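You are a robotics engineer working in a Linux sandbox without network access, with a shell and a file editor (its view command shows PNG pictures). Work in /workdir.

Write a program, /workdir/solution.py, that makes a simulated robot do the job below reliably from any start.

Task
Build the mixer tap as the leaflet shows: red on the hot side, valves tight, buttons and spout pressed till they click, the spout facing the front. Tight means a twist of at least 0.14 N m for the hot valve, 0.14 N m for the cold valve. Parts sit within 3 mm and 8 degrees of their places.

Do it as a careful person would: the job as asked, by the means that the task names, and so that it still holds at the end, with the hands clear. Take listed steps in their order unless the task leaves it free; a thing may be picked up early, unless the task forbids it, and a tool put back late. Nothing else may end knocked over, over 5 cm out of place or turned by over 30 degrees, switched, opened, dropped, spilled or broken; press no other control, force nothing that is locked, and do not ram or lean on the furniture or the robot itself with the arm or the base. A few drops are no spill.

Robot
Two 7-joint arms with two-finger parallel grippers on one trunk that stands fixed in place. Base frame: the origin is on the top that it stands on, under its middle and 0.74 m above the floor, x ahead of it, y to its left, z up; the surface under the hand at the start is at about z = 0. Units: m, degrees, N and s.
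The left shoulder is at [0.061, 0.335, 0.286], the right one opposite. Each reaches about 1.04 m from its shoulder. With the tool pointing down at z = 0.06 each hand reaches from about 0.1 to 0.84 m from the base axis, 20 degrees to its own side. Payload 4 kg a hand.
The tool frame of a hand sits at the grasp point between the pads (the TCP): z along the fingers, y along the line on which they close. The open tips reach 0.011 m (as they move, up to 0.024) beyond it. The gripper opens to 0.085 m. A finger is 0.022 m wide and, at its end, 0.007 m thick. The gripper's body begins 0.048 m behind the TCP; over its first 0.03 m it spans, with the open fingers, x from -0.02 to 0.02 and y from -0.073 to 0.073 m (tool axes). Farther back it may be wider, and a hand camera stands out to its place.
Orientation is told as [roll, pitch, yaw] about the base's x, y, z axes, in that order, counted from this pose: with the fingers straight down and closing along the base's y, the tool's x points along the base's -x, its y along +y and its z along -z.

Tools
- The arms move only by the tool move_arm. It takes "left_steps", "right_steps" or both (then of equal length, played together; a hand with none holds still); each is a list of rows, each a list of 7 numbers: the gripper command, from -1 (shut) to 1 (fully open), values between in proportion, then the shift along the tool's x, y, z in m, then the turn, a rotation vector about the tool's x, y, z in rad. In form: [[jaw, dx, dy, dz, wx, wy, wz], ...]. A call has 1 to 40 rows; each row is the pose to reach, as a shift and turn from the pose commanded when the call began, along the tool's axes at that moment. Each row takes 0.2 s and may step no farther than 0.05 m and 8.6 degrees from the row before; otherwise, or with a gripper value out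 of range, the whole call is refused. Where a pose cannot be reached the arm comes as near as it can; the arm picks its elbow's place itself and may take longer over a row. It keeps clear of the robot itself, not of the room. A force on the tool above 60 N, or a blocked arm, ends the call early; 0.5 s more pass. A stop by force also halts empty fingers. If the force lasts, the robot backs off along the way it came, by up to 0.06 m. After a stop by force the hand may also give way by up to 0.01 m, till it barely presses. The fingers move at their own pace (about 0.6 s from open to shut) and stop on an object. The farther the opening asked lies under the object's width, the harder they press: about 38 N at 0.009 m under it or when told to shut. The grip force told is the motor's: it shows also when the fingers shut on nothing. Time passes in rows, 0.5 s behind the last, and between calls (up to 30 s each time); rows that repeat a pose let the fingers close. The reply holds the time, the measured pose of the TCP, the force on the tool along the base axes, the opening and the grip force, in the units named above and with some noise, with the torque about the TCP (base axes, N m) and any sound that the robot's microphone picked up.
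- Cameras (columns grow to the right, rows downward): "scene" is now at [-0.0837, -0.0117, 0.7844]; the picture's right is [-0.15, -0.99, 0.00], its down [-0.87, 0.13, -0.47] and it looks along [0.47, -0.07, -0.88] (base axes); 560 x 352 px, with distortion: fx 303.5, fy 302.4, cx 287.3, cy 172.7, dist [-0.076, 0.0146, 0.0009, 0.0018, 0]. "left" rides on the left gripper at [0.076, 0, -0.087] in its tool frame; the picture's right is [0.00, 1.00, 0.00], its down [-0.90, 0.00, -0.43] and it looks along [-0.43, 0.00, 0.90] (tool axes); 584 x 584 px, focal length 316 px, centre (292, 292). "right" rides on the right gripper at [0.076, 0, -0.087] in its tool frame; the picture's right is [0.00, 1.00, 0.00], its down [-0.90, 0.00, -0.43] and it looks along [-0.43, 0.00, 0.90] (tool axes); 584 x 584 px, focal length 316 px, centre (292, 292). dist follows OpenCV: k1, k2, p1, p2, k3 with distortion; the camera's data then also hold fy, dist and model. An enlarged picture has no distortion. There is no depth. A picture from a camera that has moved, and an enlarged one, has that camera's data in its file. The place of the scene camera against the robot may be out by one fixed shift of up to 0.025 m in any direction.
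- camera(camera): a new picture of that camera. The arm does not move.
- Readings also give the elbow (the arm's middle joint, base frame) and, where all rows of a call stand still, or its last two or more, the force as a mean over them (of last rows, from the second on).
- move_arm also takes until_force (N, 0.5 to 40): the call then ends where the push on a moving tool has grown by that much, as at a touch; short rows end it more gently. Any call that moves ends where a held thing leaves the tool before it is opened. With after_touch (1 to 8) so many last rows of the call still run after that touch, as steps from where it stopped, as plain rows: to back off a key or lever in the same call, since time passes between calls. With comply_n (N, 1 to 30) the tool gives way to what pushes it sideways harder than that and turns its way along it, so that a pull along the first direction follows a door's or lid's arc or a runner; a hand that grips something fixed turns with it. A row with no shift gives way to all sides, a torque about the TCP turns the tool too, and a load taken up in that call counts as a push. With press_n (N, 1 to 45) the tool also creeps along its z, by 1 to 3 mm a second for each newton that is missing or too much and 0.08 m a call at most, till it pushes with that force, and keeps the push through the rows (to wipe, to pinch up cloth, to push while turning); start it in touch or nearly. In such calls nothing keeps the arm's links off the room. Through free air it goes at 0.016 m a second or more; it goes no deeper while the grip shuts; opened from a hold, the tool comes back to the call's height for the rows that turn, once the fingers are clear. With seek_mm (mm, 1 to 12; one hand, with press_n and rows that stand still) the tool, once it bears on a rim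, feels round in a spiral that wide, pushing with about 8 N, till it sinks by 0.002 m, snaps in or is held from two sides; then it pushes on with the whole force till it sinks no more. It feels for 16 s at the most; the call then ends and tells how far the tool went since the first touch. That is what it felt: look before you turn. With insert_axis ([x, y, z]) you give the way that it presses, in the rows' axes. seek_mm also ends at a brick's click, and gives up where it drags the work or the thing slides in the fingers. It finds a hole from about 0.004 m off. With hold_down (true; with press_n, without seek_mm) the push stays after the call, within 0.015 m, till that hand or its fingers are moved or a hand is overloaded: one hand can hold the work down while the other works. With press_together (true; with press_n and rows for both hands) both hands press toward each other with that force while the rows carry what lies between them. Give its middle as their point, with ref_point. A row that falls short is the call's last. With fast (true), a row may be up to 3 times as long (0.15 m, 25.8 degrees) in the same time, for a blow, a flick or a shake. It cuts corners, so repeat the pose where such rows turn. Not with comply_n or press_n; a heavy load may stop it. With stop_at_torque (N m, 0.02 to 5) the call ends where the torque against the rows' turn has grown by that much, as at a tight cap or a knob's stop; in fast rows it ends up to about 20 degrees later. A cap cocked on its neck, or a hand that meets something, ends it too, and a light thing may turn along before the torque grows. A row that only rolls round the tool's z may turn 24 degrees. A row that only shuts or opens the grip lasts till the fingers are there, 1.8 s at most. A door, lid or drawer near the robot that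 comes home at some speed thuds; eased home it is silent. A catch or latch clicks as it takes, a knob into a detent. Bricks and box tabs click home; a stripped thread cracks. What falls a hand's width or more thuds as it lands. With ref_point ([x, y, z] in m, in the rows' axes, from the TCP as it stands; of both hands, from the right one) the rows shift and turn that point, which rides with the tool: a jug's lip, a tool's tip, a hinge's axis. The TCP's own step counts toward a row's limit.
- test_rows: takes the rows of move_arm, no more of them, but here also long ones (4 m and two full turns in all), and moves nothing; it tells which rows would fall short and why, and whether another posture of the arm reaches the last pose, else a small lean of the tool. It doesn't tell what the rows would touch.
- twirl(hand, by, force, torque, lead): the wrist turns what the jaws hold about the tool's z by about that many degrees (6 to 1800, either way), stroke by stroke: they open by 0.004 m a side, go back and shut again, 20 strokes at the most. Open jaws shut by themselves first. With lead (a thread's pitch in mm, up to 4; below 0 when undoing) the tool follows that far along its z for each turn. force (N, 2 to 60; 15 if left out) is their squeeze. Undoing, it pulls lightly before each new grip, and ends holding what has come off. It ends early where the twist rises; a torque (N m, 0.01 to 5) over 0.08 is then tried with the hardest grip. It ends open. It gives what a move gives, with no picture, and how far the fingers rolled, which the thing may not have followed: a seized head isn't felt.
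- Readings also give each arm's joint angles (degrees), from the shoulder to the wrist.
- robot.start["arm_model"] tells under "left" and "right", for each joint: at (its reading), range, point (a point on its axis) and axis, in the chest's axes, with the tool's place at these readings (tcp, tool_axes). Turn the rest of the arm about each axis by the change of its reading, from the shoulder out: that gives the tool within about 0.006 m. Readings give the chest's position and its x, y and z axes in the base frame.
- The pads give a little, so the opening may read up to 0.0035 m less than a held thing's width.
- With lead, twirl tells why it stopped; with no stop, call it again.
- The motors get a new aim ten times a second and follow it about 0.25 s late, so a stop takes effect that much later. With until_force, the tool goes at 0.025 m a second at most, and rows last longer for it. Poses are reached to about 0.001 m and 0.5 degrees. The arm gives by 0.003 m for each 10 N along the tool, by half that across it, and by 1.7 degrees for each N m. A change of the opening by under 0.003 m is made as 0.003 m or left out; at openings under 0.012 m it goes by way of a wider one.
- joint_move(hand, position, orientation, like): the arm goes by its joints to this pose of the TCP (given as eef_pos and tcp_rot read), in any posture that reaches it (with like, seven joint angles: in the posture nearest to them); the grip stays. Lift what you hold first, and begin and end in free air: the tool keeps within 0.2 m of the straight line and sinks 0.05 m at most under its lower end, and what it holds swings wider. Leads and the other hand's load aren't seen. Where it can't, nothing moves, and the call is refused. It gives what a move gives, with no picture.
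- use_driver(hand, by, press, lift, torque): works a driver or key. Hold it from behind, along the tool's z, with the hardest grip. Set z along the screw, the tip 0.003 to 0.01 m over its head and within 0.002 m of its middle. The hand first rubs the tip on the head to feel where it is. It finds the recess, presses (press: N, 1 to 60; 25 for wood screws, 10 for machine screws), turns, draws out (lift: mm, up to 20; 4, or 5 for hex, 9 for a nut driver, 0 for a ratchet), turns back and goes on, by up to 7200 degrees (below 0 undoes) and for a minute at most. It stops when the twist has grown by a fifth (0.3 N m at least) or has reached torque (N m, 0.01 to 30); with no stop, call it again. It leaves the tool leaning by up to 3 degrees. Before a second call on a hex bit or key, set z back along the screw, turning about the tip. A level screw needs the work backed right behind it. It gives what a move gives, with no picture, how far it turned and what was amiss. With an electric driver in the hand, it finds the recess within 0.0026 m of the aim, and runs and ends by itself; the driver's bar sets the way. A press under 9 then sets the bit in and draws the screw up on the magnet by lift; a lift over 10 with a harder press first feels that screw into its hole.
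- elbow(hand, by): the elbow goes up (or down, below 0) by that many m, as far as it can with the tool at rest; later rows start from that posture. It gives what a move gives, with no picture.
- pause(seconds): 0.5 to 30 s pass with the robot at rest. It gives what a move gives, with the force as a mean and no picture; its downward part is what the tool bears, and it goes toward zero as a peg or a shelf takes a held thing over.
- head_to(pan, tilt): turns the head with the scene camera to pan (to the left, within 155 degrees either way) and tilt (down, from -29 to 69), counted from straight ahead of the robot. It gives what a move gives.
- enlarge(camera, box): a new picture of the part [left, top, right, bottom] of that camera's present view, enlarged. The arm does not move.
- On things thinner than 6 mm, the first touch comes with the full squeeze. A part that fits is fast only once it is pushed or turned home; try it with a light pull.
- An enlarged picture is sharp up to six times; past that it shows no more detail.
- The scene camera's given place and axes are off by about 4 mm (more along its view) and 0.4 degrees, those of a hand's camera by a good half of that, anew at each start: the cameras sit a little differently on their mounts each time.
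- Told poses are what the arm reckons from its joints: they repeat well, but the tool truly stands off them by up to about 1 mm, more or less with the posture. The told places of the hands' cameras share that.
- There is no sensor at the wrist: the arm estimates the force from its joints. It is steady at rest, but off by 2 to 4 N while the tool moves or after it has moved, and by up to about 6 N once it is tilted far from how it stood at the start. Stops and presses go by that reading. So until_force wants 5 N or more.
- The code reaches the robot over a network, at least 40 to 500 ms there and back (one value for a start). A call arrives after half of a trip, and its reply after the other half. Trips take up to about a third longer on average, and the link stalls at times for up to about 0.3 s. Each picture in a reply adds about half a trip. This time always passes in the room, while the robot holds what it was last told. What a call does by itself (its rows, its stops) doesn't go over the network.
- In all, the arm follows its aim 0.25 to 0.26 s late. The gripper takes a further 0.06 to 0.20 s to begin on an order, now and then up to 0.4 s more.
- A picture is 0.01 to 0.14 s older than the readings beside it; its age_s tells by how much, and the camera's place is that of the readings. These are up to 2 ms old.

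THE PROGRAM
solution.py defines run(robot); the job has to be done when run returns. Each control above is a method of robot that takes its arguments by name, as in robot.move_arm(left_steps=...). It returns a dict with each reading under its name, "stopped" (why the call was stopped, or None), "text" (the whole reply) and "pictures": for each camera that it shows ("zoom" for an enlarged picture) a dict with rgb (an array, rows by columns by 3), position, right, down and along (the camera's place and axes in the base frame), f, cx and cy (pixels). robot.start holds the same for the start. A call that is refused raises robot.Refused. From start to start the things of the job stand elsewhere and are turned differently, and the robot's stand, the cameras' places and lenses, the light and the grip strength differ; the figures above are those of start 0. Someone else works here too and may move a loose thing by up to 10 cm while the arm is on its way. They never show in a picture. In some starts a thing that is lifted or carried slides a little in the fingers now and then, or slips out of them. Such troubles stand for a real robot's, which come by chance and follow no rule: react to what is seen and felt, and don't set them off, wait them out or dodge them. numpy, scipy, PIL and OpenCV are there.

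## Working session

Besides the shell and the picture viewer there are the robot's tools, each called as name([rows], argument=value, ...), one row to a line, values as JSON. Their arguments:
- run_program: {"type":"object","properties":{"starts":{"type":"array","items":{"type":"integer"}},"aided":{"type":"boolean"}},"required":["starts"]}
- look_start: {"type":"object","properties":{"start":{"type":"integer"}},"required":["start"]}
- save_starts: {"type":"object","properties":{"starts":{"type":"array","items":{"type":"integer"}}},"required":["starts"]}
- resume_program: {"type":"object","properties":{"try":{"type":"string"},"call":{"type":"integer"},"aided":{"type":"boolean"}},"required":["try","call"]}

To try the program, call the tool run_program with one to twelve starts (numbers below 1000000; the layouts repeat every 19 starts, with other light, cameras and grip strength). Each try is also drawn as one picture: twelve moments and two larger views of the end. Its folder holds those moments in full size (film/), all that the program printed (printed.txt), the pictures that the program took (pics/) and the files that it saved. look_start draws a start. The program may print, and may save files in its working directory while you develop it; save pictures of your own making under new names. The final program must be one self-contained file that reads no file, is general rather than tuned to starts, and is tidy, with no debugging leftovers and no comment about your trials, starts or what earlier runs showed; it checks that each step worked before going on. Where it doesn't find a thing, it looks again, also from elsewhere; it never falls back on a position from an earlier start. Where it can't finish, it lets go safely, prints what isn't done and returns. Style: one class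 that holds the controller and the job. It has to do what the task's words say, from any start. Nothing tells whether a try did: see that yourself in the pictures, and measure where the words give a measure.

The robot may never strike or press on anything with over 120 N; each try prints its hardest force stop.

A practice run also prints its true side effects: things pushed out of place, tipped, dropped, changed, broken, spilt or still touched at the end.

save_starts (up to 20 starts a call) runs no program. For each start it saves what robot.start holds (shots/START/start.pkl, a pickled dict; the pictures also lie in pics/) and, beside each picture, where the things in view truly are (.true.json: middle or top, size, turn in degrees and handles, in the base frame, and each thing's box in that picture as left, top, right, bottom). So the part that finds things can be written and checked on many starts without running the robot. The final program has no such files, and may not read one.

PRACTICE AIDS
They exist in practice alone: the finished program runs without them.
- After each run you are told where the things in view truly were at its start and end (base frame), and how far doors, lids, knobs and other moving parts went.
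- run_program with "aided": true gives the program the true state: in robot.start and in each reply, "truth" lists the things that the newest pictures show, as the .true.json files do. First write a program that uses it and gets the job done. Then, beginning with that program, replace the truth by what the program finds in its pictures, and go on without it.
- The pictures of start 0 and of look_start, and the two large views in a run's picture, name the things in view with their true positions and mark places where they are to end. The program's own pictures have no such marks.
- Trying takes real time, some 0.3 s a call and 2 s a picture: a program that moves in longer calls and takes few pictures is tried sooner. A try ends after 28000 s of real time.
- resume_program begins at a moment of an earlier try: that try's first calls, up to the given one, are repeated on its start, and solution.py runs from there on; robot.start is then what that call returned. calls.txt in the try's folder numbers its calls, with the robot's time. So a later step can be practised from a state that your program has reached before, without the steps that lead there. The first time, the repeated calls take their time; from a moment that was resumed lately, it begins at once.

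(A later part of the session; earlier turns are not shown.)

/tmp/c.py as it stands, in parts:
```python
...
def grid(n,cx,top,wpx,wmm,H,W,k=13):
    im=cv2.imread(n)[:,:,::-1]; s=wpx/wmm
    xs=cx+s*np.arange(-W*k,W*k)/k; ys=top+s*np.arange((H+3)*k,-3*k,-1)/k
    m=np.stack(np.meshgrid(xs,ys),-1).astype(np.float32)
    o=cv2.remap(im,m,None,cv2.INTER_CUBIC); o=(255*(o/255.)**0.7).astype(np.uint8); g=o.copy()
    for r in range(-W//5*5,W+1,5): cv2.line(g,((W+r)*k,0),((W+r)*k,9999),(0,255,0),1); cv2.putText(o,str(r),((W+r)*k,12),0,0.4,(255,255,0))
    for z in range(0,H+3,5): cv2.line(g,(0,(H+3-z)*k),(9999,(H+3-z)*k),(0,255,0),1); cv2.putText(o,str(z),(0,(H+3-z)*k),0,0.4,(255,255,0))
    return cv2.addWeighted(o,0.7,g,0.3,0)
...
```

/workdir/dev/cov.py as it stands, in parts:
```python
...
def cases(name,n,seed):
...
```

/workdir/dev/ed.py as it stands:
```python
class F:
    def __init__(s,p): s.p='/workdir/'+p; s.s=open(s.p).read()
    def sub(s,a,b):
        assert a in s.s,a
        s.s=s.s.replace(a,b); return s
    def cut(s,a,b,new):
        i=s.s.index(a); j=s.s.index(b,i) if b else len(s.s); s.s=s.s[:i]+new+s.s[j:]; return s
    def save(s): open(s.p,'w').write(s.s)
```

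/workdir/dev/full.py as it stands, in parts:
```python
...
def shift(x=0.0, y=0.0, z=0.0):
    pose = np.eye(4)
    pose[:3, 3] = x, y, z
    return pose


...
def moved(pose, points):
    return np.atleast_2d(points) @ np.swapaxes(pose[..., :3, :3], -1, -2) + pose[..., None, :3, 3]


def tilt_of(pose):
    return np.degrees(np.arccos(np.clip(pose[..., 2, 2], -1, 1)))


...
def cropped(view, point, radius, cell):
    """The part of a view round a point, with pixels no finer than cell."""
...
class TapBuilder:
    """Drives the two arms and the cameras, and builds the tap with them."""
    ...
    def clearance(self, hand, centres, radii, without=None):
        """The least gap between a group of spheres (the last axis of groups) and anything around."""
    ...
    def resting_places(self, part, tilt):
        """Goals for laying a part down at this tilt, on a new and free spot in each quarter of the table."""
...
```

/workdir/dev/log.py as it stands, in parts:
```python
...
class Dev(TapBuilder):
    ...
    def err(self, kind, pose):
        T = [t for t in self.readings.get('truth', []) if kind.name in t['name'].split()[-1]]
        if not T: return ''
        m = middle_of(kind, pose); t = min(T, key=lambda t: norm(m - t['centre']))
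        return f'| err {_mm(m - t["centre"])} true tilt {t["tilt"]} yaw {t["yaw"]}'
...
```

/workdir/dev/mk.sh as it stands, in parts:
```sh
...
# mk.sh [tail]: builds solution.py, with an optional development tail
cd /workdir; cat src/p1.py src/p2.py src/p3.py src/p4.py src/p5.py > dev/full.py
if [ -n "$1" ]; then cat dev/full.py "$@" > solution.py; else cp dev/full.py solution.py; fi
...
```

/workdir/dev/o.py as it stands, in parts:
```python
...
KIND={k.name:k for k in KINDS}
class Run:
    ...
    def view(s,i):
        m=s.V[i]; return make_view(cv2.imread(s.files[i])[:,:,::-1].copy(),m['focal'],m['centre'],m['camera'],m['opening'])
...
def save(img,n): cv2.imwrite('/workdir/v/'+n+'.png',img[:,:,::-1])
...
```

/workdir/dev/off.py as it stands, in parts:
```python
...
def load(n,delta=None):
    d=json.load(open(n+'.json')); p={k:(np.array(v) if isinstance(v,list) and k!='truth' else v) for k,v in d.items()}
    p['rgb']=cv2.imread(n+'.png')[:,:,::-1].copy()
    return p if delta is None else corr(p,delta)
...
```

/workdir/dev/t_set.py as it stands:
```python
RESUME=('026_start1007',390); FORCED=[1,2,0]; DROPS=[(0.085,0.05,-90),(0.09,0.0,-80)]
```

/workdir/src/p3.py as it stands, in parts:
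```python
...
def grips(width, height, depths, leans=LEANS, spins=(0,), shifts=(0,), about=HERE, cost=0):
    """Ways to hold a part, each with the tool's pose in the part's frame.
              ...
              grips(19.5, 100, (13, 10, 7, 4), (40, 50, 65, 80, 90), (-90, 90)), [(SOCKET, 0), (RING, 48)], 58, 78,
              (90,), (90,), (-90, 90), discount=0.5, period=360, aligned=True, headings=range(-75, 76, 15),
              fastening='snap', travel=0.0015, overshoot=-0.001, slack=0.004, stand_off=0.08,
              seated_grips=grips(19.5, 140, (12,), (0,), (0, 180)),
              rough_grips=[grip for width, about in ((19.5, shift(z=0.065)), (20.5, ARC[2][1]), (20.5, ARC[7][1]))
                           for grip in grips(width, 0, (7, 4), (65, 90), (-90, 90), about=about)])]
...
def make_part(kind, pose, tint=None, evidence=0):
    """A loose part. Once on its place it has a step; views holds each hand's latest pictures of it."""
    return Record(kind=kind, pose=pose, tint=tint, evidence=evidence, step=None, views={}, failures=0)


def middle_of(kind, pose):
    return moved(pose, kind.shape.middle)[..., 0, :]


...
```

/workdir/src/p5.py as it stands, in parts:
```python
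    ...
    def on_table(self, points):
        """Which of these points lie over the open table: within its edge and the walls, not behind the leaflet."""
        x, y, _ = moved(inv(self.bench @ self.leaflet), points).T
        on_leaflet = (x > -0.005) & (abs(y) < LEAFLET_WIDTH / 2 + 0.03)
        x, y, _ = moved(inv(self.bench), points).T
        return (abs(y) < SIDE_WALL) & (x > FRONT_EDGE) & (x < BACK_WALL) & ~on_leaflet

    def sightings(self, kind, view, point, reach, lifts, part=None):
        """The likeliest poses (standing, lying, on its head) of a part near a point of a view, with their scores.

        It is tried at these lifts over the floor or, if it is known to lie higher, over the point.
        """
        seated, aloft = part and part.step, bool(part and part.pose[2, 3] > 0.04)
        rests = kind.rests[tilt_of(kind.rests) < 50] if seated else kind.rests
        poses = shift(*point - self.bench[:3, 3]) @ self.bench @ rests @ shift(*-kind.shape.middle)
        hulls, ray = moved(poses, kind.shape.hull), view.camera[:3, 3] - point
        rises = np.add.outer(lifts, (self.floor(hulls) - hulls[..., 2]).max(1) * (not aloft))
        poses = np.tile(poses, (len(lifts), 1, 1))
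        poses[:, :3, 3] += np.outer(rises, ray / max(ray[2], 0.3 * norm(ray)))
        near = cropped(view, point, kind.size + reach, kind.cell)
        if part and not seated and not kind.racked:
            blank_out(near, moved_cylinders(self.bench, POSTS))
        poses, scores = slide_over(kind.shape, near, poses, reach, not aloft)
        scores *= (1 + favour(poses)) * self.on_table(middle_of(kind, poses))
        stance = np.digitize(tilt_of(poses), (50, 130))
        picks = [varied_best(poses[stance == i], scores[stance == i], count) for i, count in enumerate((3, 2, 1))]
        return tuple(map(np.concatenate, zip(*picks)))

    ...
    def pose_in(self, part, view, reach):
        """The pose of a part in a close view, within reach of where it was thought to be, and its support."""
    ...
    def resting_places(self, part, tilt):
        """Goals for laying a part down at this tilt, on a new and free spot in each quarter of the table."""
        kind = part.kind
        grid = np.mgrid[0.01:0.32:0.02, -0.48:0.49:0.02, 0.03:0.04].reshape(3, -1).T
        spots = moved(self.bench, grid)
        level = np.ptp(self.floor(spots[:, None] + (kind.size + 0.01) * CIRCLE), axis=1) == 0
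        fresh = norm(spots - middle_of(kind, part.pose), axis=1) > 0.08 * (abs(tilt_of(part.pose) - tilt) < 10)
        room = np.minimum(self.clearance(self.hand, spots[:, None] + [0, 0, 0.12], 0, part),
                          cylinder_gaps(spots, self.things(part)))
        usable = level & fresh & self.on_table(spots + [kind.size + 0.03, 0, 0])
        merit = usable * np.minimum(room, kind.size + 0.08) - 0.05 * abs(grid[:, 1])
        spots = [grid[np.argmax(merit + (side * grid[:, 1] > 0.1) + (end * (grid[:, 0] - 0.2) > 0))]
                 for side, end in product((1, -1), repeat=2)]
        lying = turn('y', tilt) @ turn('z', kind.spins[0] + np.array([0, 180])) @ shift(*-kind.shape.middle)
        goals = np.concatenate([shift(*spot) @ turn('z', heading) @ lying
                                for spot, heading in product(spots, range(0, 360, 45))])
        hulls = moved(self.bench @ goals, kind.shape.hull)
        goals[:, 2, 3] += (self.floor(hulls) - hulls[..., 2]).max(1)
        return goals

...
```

resume_program(try="026_start1007", call=390, aided=true)

```text
start 1007: the program ran to its end; ended at 1707 s after 528 calls; force stops 0; side effects: none; picture: runs/029_start1007/film.png
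truly, at the start (base frame, m): fibre washer middle [0.24, 0.175, 0.023], turned -90.0 degrees; valve cover middle [0.336, 0.346, 0.031], turned -148.0 degrees; cross handle middle [0.454, 0.337, 0.016], turned -164.0 degrees; fibre washer middle [0.24, -0.195, 0.023], turned -90.0 degrees; valve cover middle [0.222, -0.347, 0.036], turned 136.0 degrees; cross handle middle [0.309, -0.346, 0.021], turned -36.0 degrees; spout ring middle [0.434, -0.128, 0.019], turned -75.0 degrees; hot valve middle [0.315, 0.175, 0.046], turned -90.0 degrees; hot button middle [0.405, 0.219, 0.018], turned 5.0 degrees; cold valve middle [0.315, -0.195, 0.046], turned -90.0 degrees; cold button middle [0.405, -0.27, 0.018], turned -90.0 degrees; spout middle [0.4, 0.037, 0.03], turned 20.0 degrees; tap leaflet middle [0.6, -0.028, 0.133], turned -90.0 degrees; tap parts board middle [0.325, -0.01, 0.014], turned -90.0 degrees; tap body middle [0.265, -0.01, 0.045], turned -90.0 degrees
truly, at the end (base frame, m): fibre washer middle [0.265, 0.066, 0.068], turned -105.0 degrees; valve cover middle [0.266, 0.066, 0.072], turned 59.0 degrees; cross handle middle [0.266, 0.066, 0.104], turned 180.0 degrees; fibre washer middle [0.265, -0.085, 0.068], turned -60.0 degrees; valve cover middle [0.265, -0.085, 0.072], turned -164.0 degrees; cross handle middle [0.265, -0.086, 0.104], turned 0.0 degrees; spout ring middle [0.264, -0.01, 0.055], turned -60.0 degrees; hot valve middle [0.265, 0.066, 0.088], turned -84.0 degrees; hot button middle [0.265, 0.066, 0.12], turned -40.0 degrees; cold valve middle [0.265, -0.086, 0.088], turned -30.0 degrees; cold button middle [0.265, -0.086, 0.12], turned -15.0 degrees; spout middle [0.466, -0.129, 0.053], turned -164.0 degrees
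FORCED 1 done
FORCED 2 done
spout: it is not where it was expected
spout: it is not where it was expected
spout: it is not where it was expected
spout: it is not where it was expected
spout: it is not where it was expected
spout: it is not where it was expected
spout: it is not where it was expected
spout: it is nowhere to be seen
spout: it is not where it was expected
spout: it is not where it was expected
spout: it is not where it was expected
spout: it is not where it was expected
spout: it is not where it was expected
Not done: spout.
[1707.2 c916 cpu204] end
```

```bash
cd /workdir && head -75 runs/029_start1007/log.txt | cut -c1-210
```

```text
[ 834.9 c390 cpu2] == spout
      look#0x1 spout seen 0.65 [355.3 132.1  28.1] t88.4 h175 | err [-0.8  1.9 -3.4] true tilt 90 yaw 19.0
      look#1x1 spout seen 0.73 [354.8 132.4  25.4] t89.8 h-180 | err [-1.6  2.1 -4.3] true tilt 90 yaw 19.0
      look#2x1 spout seen 0.67 [354.8 134.4  27.5] t90.7 h-179 | err [-1.5  4.1 -3.5] true tilt 90 yaw 19.0
      look#2x2 spout seen 0.62 [354.1 132.5  31.7] t91.0 h-179 | err [-2.3  2.1  0.9] true tilt 90 yaw 19.0
      look#3x1 spout seen 0.65 [354.8 134.6  27.5] t90.8 h-179 | err [-1.6  4.3 -3.6] true tilt 90 yaw 19.0
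      look#3x3 spout seen 0.63 [354.2 132.6  31.7] t90.9 h-179 | err [-2.3  2.2  0.9] true tilt 90 yaw 19.0
        feel  [ 0.2 -0.3 -0. ] 0.2
        feel  [-0.3  0.3  0.4] 0.1
        feel  [-0.3  0.2 -0.6] 0.4
[ 916.9 c408 cpu52] grasped spout right lean 73 cost 97.5 opening 0.0216 tool [373.  -37.4  44.8] t24.8 h-44
        feel  [ 0.6 -0.2 -0.7] 0.1
      hold#6 moved 2.1 seen [[0.65, 0.45], [0.23, 0.22], [0.65, 0.45], [0.23, 0.45], [0.25, 0.19]] d [ 0.  -1.1  0.2] tilt 1.1 spin -0.3 | err [-0.9  2.5  0.8] true tilt 90 yaw 61.0
[ 920.2 c413 cpu53] set_down 10 tilt 90
[ 925.8 c414 cpu54] REFUSED joint_move it found no way there; nothing moved
[ 932.3 c416 cpu54] REFUSED joint_move it found no way there; nothing moved
      hold#9 moved 5.5 seen [[0.51, 0.52], [0.5, 0.51], [0.51, 0.52], [0.51, 0.52], [0.14, 0.37]] d [ 0.1 -0.5 -1.1] tilt 0.5 spin -3.9 | err [-1.9 -0.6  2.3] true tilt 90 yaw -180.0
      hold#12 moved 0.9 seen [[0.5, 0.53], [0.49, 0.54], [0.02, 0.55], [0.49, 0.54], [0.49, 0.54]] d [0.2 0.  0.1] tilt 0.5 spin -0.1 | err [-1.7 -1.1  2. ] true tilt 90 yaw -20.0
      gap 138.7 [-24.1  22.1] [-1.1, -2.0, 0.1]
        feel  [ 0.3  0.3 -0.2] 0.4
        feel TOUCH [ 0.4 -0.1  7.8] 0.4
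FORCED 1 done
      look#13x1 spout seen 0.70 [ 557.4 -522.1   16.3] t92.3 h1 | err [-2.2 -1.4  1.2] true tilt 91 yaw 79.0
      look#14x1 spout seen 0.70 [ 559.2 -521.9   14.6] t92.0 h0 | err [-0.1 -1.  -0.2] true tilt 91 yaw 79.0
      look#14x2 spout seen 0.58 [ 558.8 -521.8   14.8] t89.2 h-9 | err [-1.4 -1.5 -3. ] true tilt 91 yaw 79.0
      look#15x1 spout seen 0.70 [ 557.2 -520.5   13.3] t91.0 h1 | err [-2.   0.4  0.4] true tilt 91 yaw 79.0
      look#15x3 spout seen 0.55 [ 558.6 -522.3   14. ] t91.9 h-1 | err [-0.8 -1.5 -1.6] true tilt 91 yaw 79.0
      look#16x1 spout seen 0.67 [ 558.7 -521.2   14. ] t91.1 h-1 | err [-0.4 -0.2 -0.1] true tilt 91 yaw 79.0
      look#16x3 spout seen 0.63 [ 558.9 -521.8   13.9] t91.6 h-1 | err [-0.5 -1.  -1. ] true tilt 91 yaw 79.0
        feel  [ 0.1 -0.4 -0.2] 0.3
        feel  [-0.7 -0.   0.3] 0.3
        feel  [ 0.3  0.5 -0.2] 0.3
[1025.3 c446 cpu91] grasped spout right lean 90 cost 160.0 opening 0.0209 tool [ 485.3 -355.9   28.9] t1.6 h-135
        feel  [0.6 0.1 0.1] 0.2
      hold#19 moved 4.5 seen [[0.58, 0.43], [0.58, 0.43], [0.45, 0.29], [0.58, 0.43], [0.3, 0.23]] d [ 1.4  0.2 -2.7] tilt 1.4 spin 0.9 | err [ 0.3 -0.6  1.8] true tilt 92 yaw 85.0
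[1028.5 c451 cpu92] set_down 1 tilt 90
      hold#22 moved 3.0 seen [[0.42, 0.4], [0.37, 0.36], [0.5, 0.39], [0.26, 0.38], [0.47, 0.39]] d [-0.5 -1.  -0.2] tilt 1.4 spin -1.9 | err [ 0.3  1.7 -2.5] true tilt 93 yaw -170.0
      hold#25 moved 2.3 seen [[0.38, 0.42], [0.3, 0.36], [0.25, 0.39], [0.39, 0.49], [0.4, 0.41]] d [-0.4  0.3 -1. ] tilt 1.1 spin 0.8 | err [ 0.9  1.  -2.1] true tilt 94 yaw 156.0
      gap 129.9 [ 24.8 -25. ] [-1.2, -2.7, 0.8]
        feel  [0.  0.2 0.1] 0.5
        feel TOUCH [ 0.2 -0.6  5.8] 0.5
FORCED 2 done
      look#26x1 spout seen 0.41 [568.7 -89.2  26. ] t91.5 h93 | err [  7.8   0.  -25.8] true tilt 112 yaw -164.0
      look#27x1 spout seen 0.36 [ 573.  -135.    12.5] t89.0 h75 | err [  4.6 -16.7 -35.9] true tilt 112 yaw -164.0
      look#28x1 spout seen 0.27 [524.6 -37.8  37.9] t98.2 h112 | err [ -1.2   9.4 -33.4] true tilt 112 yaw -164.0
spout: it is not where it was expected
[1071.7 c475 cpu95] dump 7 locate < locate < take < fetch < install < install < attempt
[1071.7 c475 cpu95] == spout
[1076.0 c489 cpu98] search
[1086.7 c492 cpu100] search
[1095.2 c496 cpu102] search
      look#44x1 spout seen 0.42 [569.  -86.1  32. ] t93.3 h95 | err [  8.7   1.4 -22.3] true tilt 112 yaw -164.0
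      look#45x1 spout seen 0.30 [526.  -27.3  33.4] t95.6 h106 | err [ -7.5  25.3 -34.3] true tilt 112 yaw -164.0
      look#46x1 spout seen 0.24 [553.7 -50.   34.1] t94.3 h103 | err [  8.9  13.2 -27.5] true tilt 112 yaw -164.0
spout: it is not where it was expected
[1109.2 c505 cpu103] dump 7 locate < locate < take < fetch < install < install < attempt
[1109.2 c505 cpu103] == spout
[1115.1 c519 cpu106] search
[1125.4 c522 cpu107] search
[1133.4 c526 cpu108] search
[1141.3 c530 cpu109] search
[1148.4 c534 cpu111] search
[1156.2 c538 cpu112] search
[1164.0 c542 cpu112] search
[1171.7 c546 cpu113] search
[1179.2 c550 cpu114] search
[1186.5 c554 cpu115] search
[1194.5 c558 cpu116] search
      look#70x1 spout seen 0.20 [375.6 -77.7  31.5] t88.0 h-93 | err [  7.3  83.3 -15.3] true tilt 112 yaw -164.0
      look#71x1 spout seen 0.17 [461.6 -89.7  15.5] t82.7 h5 | err [-54.8 128.3 -25.5] true tilt 112 yaw -164.0
      look#72x1 spout seen 0.18 [593.9 -58.8  23.6] t97.2 h-97 | err [ 30.5 103.8 -32.5] true tilt 112 yaw -164.0
spout: it is not where it was expected
[1208.7 c567 cpu117] dump 7 locate < locate < take < fetch < install < install < attempt
[1208.7 c567 cpu117] == spout
[1214.8 c581 cpu120] search
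```

View /workdir/runs/029_start1007/film.png

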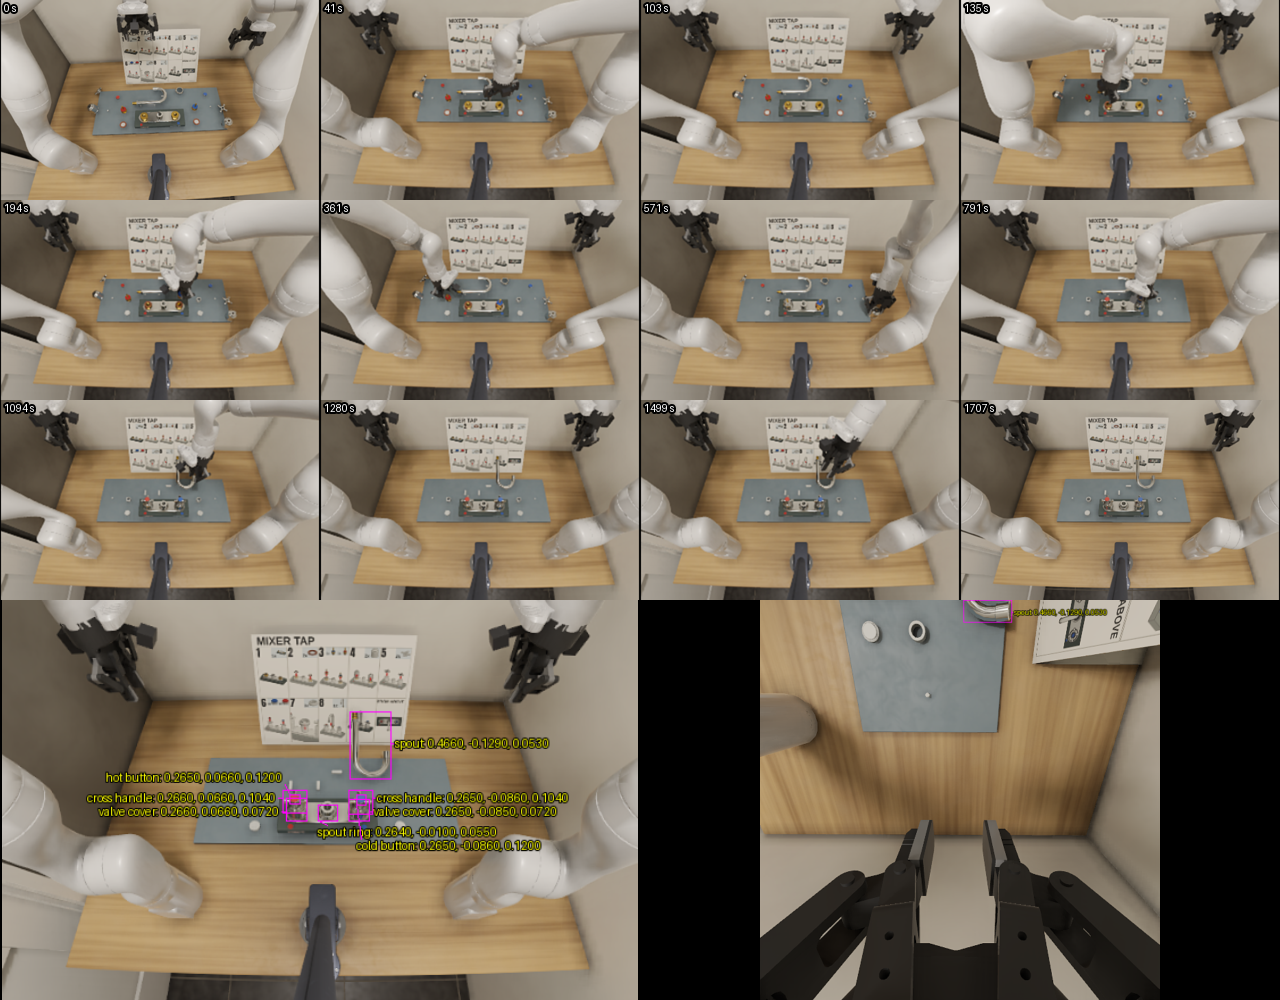

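```bash
cd /workdir && cat > dev/b4.py <<'EOF'
# replays pose_in on looks at a loose spout: nominal ones, and the propped one
import sys; A=sys.argv[1:]
exec(open('/workdir/dev/o.py').read())
class R0: start=pickle.load(open('/workdir/shots/0/start.pkl','rb'))
b=TapBuilder(R0); k=KIND['spout']; T=[]; E=[]
for d in sorted(sum((glob.glob('/workdir/runs/'+g) for g in A[0].split(',')),[])):
    n=d.split('/')[-1]; r=Run(n)
    for e in r.log['events']:
        if e[0]!='locate' or e[4] or e[2]!='spout': continue
        i=e[1]
        while i<len(r.V) and r.V[i]['who']=='locate' and (i==e[1] or not any(x[1]==i for x in r.log['events'] if x[0]=='locate')):
            m=r.V[i]; mid=middle_of(k,e[3]); t=[t for t in m['truth'] or [] if t['name']=='spout']
            if t and norm((mid-t[0]['centre'])[:2])<0.04:
                t=t[0]; b.bench=m['bench']; b.leaflet=shift(0.24); v=cropped(r.view(i),mid,k.size+0.03,k.cell/3); t0=time.time()
                pose,seen=b.pose_in(make_part(k,e[3]),v,0.03); T.append(time.time()-t0); err=1000*(middle_of(k,pose)-t['centre'])
                old=m['found'][2]; E.append([*abs(err),abs(tilt_of(pose)-t['tilt']),seen])
                if norm(err)>7 or abs(tilt_of(pose)-t['tilt'])>4 or seen<0.45 or len(A)>1: print(n,i,'true',t['tilt'],'got %.0f roll %.0f seen %.2f (was %.2f)'%(tilt_of(pose),np.degrees(np.arcsin(pose[2,0])),seen,old),err.round(1),flush=True)
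            i+=1
print(len(E),np.mean(E,0),np.max(E,0),'time',np.mean(T).round(2))
EOF
export OPENBLAS_NUM_THREADS=1; python3 dev/b4.py '026_*' > /tmp/o0 & python3 dev/b4.py '029_*' v > /tmp/o1; wait; cat /tmp/o0 /tmp/o1
cd dev; cat > e1.py <<'EOF'
from ed import F
f=F('src/p3.py')
f.sub('''              (90,), (90,), (-90, 90), discount=0.5, period=360, aligned=True, headings=range(-75, 76, 15),
              fastening='snap', travel=0.0015, overshoot=-0.001, slack=0.004, stand_off=0.08,
              seated_grips=grips(19.5, 140, (12,), (0,), (0, 180)),
''','''              (70, 90, 110), (90,), (-90, 90, -62, 62, -118, 118), discount=0.5, period=360, aligned=True,
              headings=range(-75, 76, 15), fastening='snap', travel=0.0015, overshoot=-0.001, slack=0.004,
              stand_off=0.08, seated_grips=grips(19.5, 140, (12,), (0,), (0, 180)),
''')
f.save()
f=F('src/p5.py')
f.cut('''        usable = level & fresh''','''        lying = turn''','''        usable = level & fresh & (room > kind.size) & self.on_table(spots + [kind.size + 0.03, 0, 0])
        merit = 3 * usable + np.minimum(room, kind.size + 0.08) - 0.05 * abs(grid[:, 1])
        spots = grid[np.unique([np.argmax(merit + (side * grid[:, 1] > 0.1) + (end * (grid[:, 0] - 0.2) > 0))
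                                for side, end in product((1, -1), repeat=2)])]
''')
f.sub('''on a new and free spot in each quarter of the table."""''','''on a new and free spot in each quarter that has one."""''')
f.save()
EOF
python3 e1.py; cd ..; echo AFTER; python3 dev/b4.py '026_*' > /tmp/o0 & python3 dev/b4.py '029_*' v > /tmp/o1; wait; cat /tmp/o0 /tmp/o1; cat dev/sv.py
```

```text
026_start203 102 true 90 got 90 roll -2 seen 0.42 (was 0.42) [ 5.7 -1.4 13.4]
42 [1.17 2.07 3.39 0.76 0.65] [ 5.74  4.7  13.43  2.    0.76] time 0.38
029_start1007 0 true 90 got 88 roll 5 seen 0.65 (was 0.65) [-0.8  1.9 -3.4]
029_start1007 1 true 90 got 90 roll -0 seen 0.73 (was 0.73) [-1.6  2.1 -4.3]
029_start1007 2 true 90 got 91 roll -0 seen 0.66 (was 0.62) [-1.9  2.8 -0.2]
029_start1007 3 true 90 got 91 roll -0 seen 0.65 (was 0.63) [-1.6  4.3 -3.7]
029_start1007 13 true 91 got 92 roll -1 seen 0.70 (was 0.70) [-2.2 -1.4  1.2]
029_start1007 14 true 91 got 92 roll -1 seen 0.70 (was 0.58) [-0.1 -1.  -0.3]
029_start1007 15 true 91 got 91 roll -1 seen 0.70 (was 0.55) [-2.   0.4  0.4]
029_start1007 16 true 91 got 91 roll 0 seen 0.67 (was 0.63) [-0.4 -0.2 -0.1]
029_start1007 26 true 112 got 91 roll -5 seen 0.41 (was 0.41) [  7.8   0.  -25.8]
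029_start1007 27 true 112 got 89 roll -4 seen 0.36 (was 0.36) [  4.6 -16.7 -35.9]
029_start1007 28 true 112 got 98 roll 6 seen 0.27 (was 0.27) [ -1.2   9.4 -33.4]
029_start1007 44 true 112 got 93 roll -5 seen 0.42 (was 0.42) [  8.7   1.4 -22.3]
029_start1007 45 true 112 got 96 roll 7 seen 0.30 (was 0.30) [ -7.5  25.3 -34.3]
029_start1007 46 true 112 got 94 roll 2 seen 0.24 (was 0.24) [  8.9  13.2 -27.5]
029_start1007 112 true 112 got 78 roll 4 seen 0.34 (was 0.34) [ 10.2  -1.4 -30.9]
029_start1007 113 true 112 got 89 roll -5 seen 0.37 (was 0.37) [  3.5 -16.  -34.3]
029_start1007 114 true 112 got 94 roll 6 seen 0.34 (was 0.34) [  1.2  15.1 -30.7]
029_start1007 146 true 112 got 95 roll -17 seen 0.22 (was 0.22) [-10.1 -35.9 -25.2]
029_start1007 147 true 112 got 97 roll 2 seen 0.32 (was 0.32) [  2.6   1.4 -21.8]
029_start1007 148 true 112 got 86 roll 4 seen 0.20 (was 0.20) [  8.4 -11.9 -21.4]
029_start1007 190 true 112 got 88 roll -9 seen 0.31 (was 0.31) [  7.1  -4.8 -31.9]
029_start1007 191 true 112 got 88 roll 5 seen 0.32 (was 0.32) [ 33.4  -0.4 -14.5]
029_start1007 192 true 112 got 95 roll 8 seen 0.34 (was 0.34) [ -3.5  23.8 -32. ]
029_start1007 208 true 112 got 92 roll -7 seen 0.38 (was 0.38) [  8.5   2.5 -21.8]
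029_start1007 209 true 112 got 95 roll 11 seen 0.30 (was 0.30) [ -6.2  22.3 -35.2]
029_start1007 210 true 112 got 92 roll -0 seen 0.23 (was 0.23) [  5.3  12.9 -27.5]
26 [ 5.74  8.79 20.   14.23  0.43] [33.37 35.93 35.9  34.05  0.73] time 0.31
AFTER
026_start203 102 true 90 got 95 roll -15 seen 0.64 (was 0.42) [-0.2  1.5  5.3]
42 [1.04 2.07 3.19 0.88 0.66] [2.97 4.7  5.32 5.19 0.76] time 2.09
029_start1007 0 true 90 got 88 roll 5 seen 0.65 (was 0.65) [-0.8  1.9 -3.4]
029_start1007 1 true 90 got 90 roll -0 seen 0.73 (was 0.73) [-1.6  2.1 -4.3]
029_start1007 2 true 90 got 91 roll -0 seen 0.66 (was 0.62) [-1.9  2.8 -0.2]
029_start1007 3 true 90 got 91 roll -0 seen 0.65 (was 0.63) [-1.6  4.3 -3.7]
029_start1007 13 true 91 got 92 roll -1 seen 0.70 (was 0.70) [-2.2 -1.4  1.2]
029_start1007 14 true 91 got 92 roll -1 seen 0.70 (was 0.58) [-0.1 -1.  -0.3]
029_start1007 15 true 91 got 91 roll -1 seen 0.70 (was 0.55) [-2.   0.4  0.4]
029_start1007 16 true 91 got 91 roll 0 seen 0.67 (was 0.63) [-0.4 -0.2 -0.1]
029_start1007 26 true 112 got 91 roll -5 seen 0.41 (was 0.41) [  7.8   0.  -25.8]
029_start1007 27 true 112 got 90 roll 25 seen 0.38 (was 0.36) [-9.1 15.6 -0.4]
029_start1007 28 true 112 got 98 roll 6 seen 0.27 (was 0.27) [ -1.2   9.4 -33.4]
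029_start1007 44 true 112 got 107 roll 4 seen 0.47 (was 0.42) [3.6 1.5 2.3]
029_start1007 45 true 112 got 96 roll 7 seen 0.30 (was 0.30) [ -7.5  25.3 -34.3]
029_start1007 46 true 112 got 115 roll 7 seen 0.50 (was 0.24) [0.9 1.2 0.3]
029_start1007 112 true 112 got 111 roll 5 seen 0.57 (was 0.34) [ 0.1  0.8 -2.1]
029_start1007 113 true 112 got 114 roll 2 seen 0.50 (was 0.37) [ 0.3 -1.7 -2.8]
029_start1007 114 true 112 got 94 roll 6 seen 0.34 (was 0.34) [  1.2  15.1 -30.7]
029_start1007 146 true 112 got 112 roll 2 seen 0.44 (was 0.22) [ 0.4 -5.6 -2.4]
029_start1007 147 true 112 got 97 roll 2 seen 0.32 (was 0.32) [  2.6   1.4 -21.8]
029_start1007 148 true 112 got 86 roll 4 seen 0.20 (was 0.20) [  8.4 -11.9 -21.4]
029_start1007 190 true 112 got 110 roll 4 seen 0.56 (was 0.31) [ 1.   1.3 -2.5]
029_start1007 191 true 112 got 93 roll 25 seen 0.33 (was 0.32) [-0.4  9.2 -8.9]
029_start1007 192 true 112 got 112 roll 6 seen 0.61 (was 0.34) [0.1 1.6 1.2]
029_start1007 208 true 112 got 112 roll 6 seen 0.59 (was 0.38) [-0.1  1.3  0.2]
029_start1007 209 true 112 got 95 roll 11 seen 0.30 (was 0.30) [ -6.2  22.3 -35.2]
029_start1007 210 true 112 got 75 roll 27 seen 0.28 (was 0.23) [  3.6  -4.7 -16.4]
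26 [2.5  5.54 9.82 8.65 0.49] [ 9.14 25.3  35.21 37.2   0.73] time 2.4
import sys; A=sys.argv[1:]; sys.argv=sys.argv[:1]
exec(open('/workdir/dev/cov.py').read().replace("__name__=='__main__'","0"))
for d in sorted(glob.glob('/workdir/runs/'+A[0]))[int(A[1])::2]:
    n=d.split('/')[-1]; r=Run(n); c=min(int(f.split('step')[-1][:-4]) for f in glob.glob(d+'/step*.pkl')); b=stepstate(n,c); v=r.mosaic(0)
    for h in HANDS: b.readings[h+'_joint angles']=b.rest_joints[h]
    b.parts=[]; b.false_leads=[]; b.park=lambda *a:0; b.scene_view=lambda p:v; b.survey()
    T=r.V[r.searches()[0][1]-1]['truth']; out=[]; ev=[]
    for p in b.parts:
        m=middle_of(p.kind,p.pose); e=min([norm(m-t['centre']) for t in T if p.kind.name==t['name'].split()[-1]]+[9])
        if e>0.015: out.append(f'FALSE {p.kind.name} {(1000*moved(inv(b.bench),m)[0]).round()} ev {p.evidence:.3f}')
        else: ev.append((round(p.evidence,3),p.kind.name))
    print(n,len(b.parts),'least',[(float(a),k) for a,k in sorted(ev)[:2]],out,flush=True)
```

```bash
cd /workdir && export OPENBLAS_NUM_THREADS=1; time (python3 dev/sv.py '02[56]_*' 0 > /tmp/o0 & python3 dev/sv.py '02[56]_*' 1 > /tmp/o1; wait); cat /tmp/o0 /tmp/o1 | sort
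```

```text
025_start190 12 least [(0.049, 'button'), (0.062, 'spout')] ['FALSE handle [ 136. -260.   21.] ev 0.009']
025_start191 12 least [(0.05, 'button'), (0.056, 'handle')] ['FALSE cover [-103. -262.   38.] ev 0.095', 'FALSE cover [192. 362.  38.] ev 0.060']
025_start192 12 least [(0.036, 'handle'), (0.052, 'button')] ['FALSE spout [156.  22.  39.] ev 0.051', 'FALSE handle [ 143. -346.   32.] ev 0.024']
025_start193 12 least [(0.054, 'button'), (0.055, 'handle')] []
025_start194 12 least [(0.044, 'handle'), (0.048, 'button')] []
025_start195 12 least [(0.048, 'button'), (0.06, 'button')] []
025_start196 12 least [(0.047, 'button'), (0.058, 'handle')] []
025_start197 12 least [(0.049, 'button'), (0.054, 'spout')] []
025_start198 12 least [(0.053, 'button'), (0.058, 'button')] []
025_start199 12 least [(0.044, 'button'), (0.056, 'button')] []
025_start200 12 least [(0.039, 'handle'), (0.046, 'button')] ['FALSE cover [139. 377.  38.] ev 0.065']
025_start201 12 least [(0.047, 'button'), (0.055, 'handle')] []
026_start1001 12 least [(0.031, 'handle'), (0.049, 'button')] ['FALSE spout [130.  49.  44.] ev 0.073']
026_start1004 12 least [(0.05, 'button'), (0.056, 'spout')] []
026_start1007 12 least [(0.024, 'handle'), (0.049, 'button')] []
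026_start1010 12 least [(0.044, 'handle'), (0.051, 'button')] []
026_start1013 12 least [(0.045, 'button'), (0.058, 'button')] []
026_start202 12 least [(0.046, 'button'), (0.062, 'button')] []
026_start203 12 least [(0.037, 'handle'), (0.046, 'button')] []
026_start204 12 least [(0.037, 'handle'), (0.046, 'button')] []
026_start205 12 least [(0.034, 'handle'), (0.053, 'button')] ['FALSE spout [125.  47.  46.] ev 0.143']
026_start206 12 least [(0.048, 'button'), (0.049, 'cover')] ['FALSE spout [118.  48.  47.] ev 0.077']
026_start207 12 least [(0.046, 'button'), (0.06, 'button')] []
026_start208 12 least [(0.046, 'button'), (0.063, 'button')] ['FALSE handle [  98. -357.   23.] ev 0.011']
real	4m24.836s
user	8m31.276s
sys	0m4.735s
```

```bash
cd /workdir && export OPENBLAS_NUM_THREADS=1; cat > dev/b5.py <<'EOF'
import sys; A=sys.argv[1:]
exec(open('/workdir/dev/cov.py').read().split("if __name__")[0])
for name in KIND:
    out=[]
    for b,st,p,t in cases(name,6,3):
        for tilt in p.kind.lays[:1]:
            g=b.resting_places(p,tilt); h=moved(b.bench@g,p.kind.shape.hull)
            out.append((len(g)//16,round(1000*float(b.clearance('left',h+[0,0,0.003],0,p).min()),1)))
    print(name,out,flush=True)
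EOF
python3 dev/b5.py > /tmp/o0 2>&1 & timeout 500 python3 dev/cov2.py 25 1 > /tmp/o1 2>&1; wait; cat /tmp/o0 /tmp/o1
```

```text
washer [(4, 3.0), (4, 3.0), (4, 3.0), (4, 3.1), (4, 3.1), (4, 3.1)]
valve [(4, 3.0), (4, 2.9), (4, 2.9), (4, 2.9), (4, 3.0), (4, 2.9)]
cover [(4, 3.1), (4, 3.2), (4, 3.0), (4, 3.0), (4, 3.1), (4, 2.9)]
handle [(4, 3.0), (4, 3.0), (4, 2.9), (4, 3.0), (4, 2.9), (4, 2.9)]
button [(4, 3.1), (4, 3.0), (4, 3.0), (4, 3.2), (4, 3.1), (4, 3.0)]
ring [(4, 3.0), (4, 3.0), (4, 3.0), (4, 2.9), (4, 2.9), (4, 2.9)]
spout [(4, 2.9), (4, 2.9), (4, 3.0), (4, 2.9), (4, 3.0), (4, 3.0)]
    none slope 22 [-107.   24.   40.] 0.7s None
    via slope 14 [101. -30.  29.] 10.1s ('right', 13, array([-79.,  15., 160.]))
    via slope 8 [135. -88.  29.] 14.8s ('left', 9, array([-79.,  15., 160.]))
    via slope 20 [ 83. -34.  38.] 11.0s ('left', 13, array([-19.,  18., 171.]))
[('direct', 21), ('none', 1), ('via', 3)] time mean 1.7 max 14.8
```

```bash
cd /workdir/dev; cat > e1.py <<'EOF'
from ed import F
f=F('src/p5.py')
f.sub('''if seated else kind.rests
''','''if seated else kind.rests
        if kind.name == 'spout' and view.opening is None:
            rests = rests[abs(rests[:, 2, 1]) > 0.99]  # the head is too far away to tell whether it lies propped up
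''')
f.save()
EOF
python3 e1.py; cd ..; export OPENBLAS_NUM_THREADS=1; time (python3 dev/sv.py '02[56]_*' 0 > /tmp/o0 & python3 dev/sv.py '02[56]_*' 1 > /tmp/o1; wait); cat /tmp/o0 /tmp/o1 | sort | grep FALSE
echo "RESUME=('026_start1007',390); FORCED=[2,0]; DROPS=[(0.085,0.05,-90),(0.09,0.0,-80),(0.08,-0.03,100)]" > dev/t_set.py; dev/mk.sh dev/log.py dev/t_set.py dev/t_rough.py
```

```text
025_start190 12 least [(0.049, 'button'), (0.063, 'button')] ['FALSE handle [ 136. -260.   21.] ev 0.009']
025_start191 12 least [(0.05, 'button'), (0.056, 'handle')] ['FALSE cover [-103. -262.   38.] ev 0.095', 'FALSE cover [192. 362.  38.] ev 0.060']
025_start192 12 least [(0.036, 'handle'), (0.052, 'button')] ['FALSE handle [ 143. -346.   32.] ev 0.024']
025_start200 12 least [(0.039, 'handle'), (0.046, 'button')] ['FALSE cover [139. 377.  38.] ev 0.065']
026_start208 12 least [(0.046, 'button'), (0.063, 'button')] ['FALSE handle [  98. -357.   23.] ev 0.011']
real	2m44.329s
user	5m15.501s
sys	0m2.304s
```

resume_program(try="026_start1007", call=390, aided=true)

```text
start 1007: the program ran to its end; ended at 1488 s after 331 calls; force stops 0; side effects: tap spout was dropped, not set down; picture: runs/030_start1007/film.png
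truly, at the start (base frame, m): fibre washer middle [0.24, 0.175, 0.023], turned -90.0 degrees; valve cover middle [0.336, 0.346, 0.031], turned -148.0 degrees; cross handle middle [0.454, 0.337, 0.016], turned -164.0 degrees; fibre washer middle [0.24, -0.195, 0.023], turned -90.0 degrees; valve cover middle [0.222, -0.347, 0.036], turned 136.0 degrees; cross handle middle [0.309, -0.346, 0.021], turned -36.0 degrees; spout ring middle [0.434, -0.128, 0.019], turned -75.0 degrees; hot valve middle [0.315, 0.175, 0.046], turned -90.0 degrees; hot button middle [0.405, 0.219, 0.018], turned 5.0 degrees; cold valve middle [0.315, -0.195, 0.046], turned -90.0 degrees; cold button middle [0.405, -0.27, 0.018], turned -90.0 degrees; spout middle [0.4, 0.037, 0.03], turned 20.0 degrees; tap leaflet middle [0.6, -0.028, 0.133], turned -90.0 degrees; tap parts board middle [0.325, -0.01, 0.014], turned -90.0 degrees; tap body middle [0.265, -0.01, 0.045], turned -90.0 degrees
truly, at the end (base frame, m): valve cover middle [0.266, 0.066, 0.072], turned 59.0 degrees; cross handle middle [0.265, 0.066, 0.104], turned 180.0 degrees; valve cover middle [0.265, -0.085, 0.072], turned -164.0 degrees; cross handle middle [0.265, -0.085, 0.104], turned 0.0 degrees; spout ring middle [0.264, -0.01, 0.055], turned -60.0 degrees; hot button middle [0.265, 0.066, 0.12], turned -40.0 degrees; cold button middle [0.265, -0.086, 0.12], turned -15.0 degrees; spout middle [0.222, -0.011, 0.151], turned -88.0 degrees
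FORCED 2 done
FORCED 0 done
spout: it is not where it was expected
DROP [ 42.2 144.1 154.9] t90.0 h180
spout: it was dropped on purpose
DROP [ 32.   84.7 155.2] t90.0 h-170
spout: it was dropped on purpose
DROP [ 138.4 -114.9  154.7] t89.9 h10
spout: it was dropped on purpose
spout: it does not come to lie so that it can be fitted
The tap is built.
[1487.7 c719 cpu187] end
```

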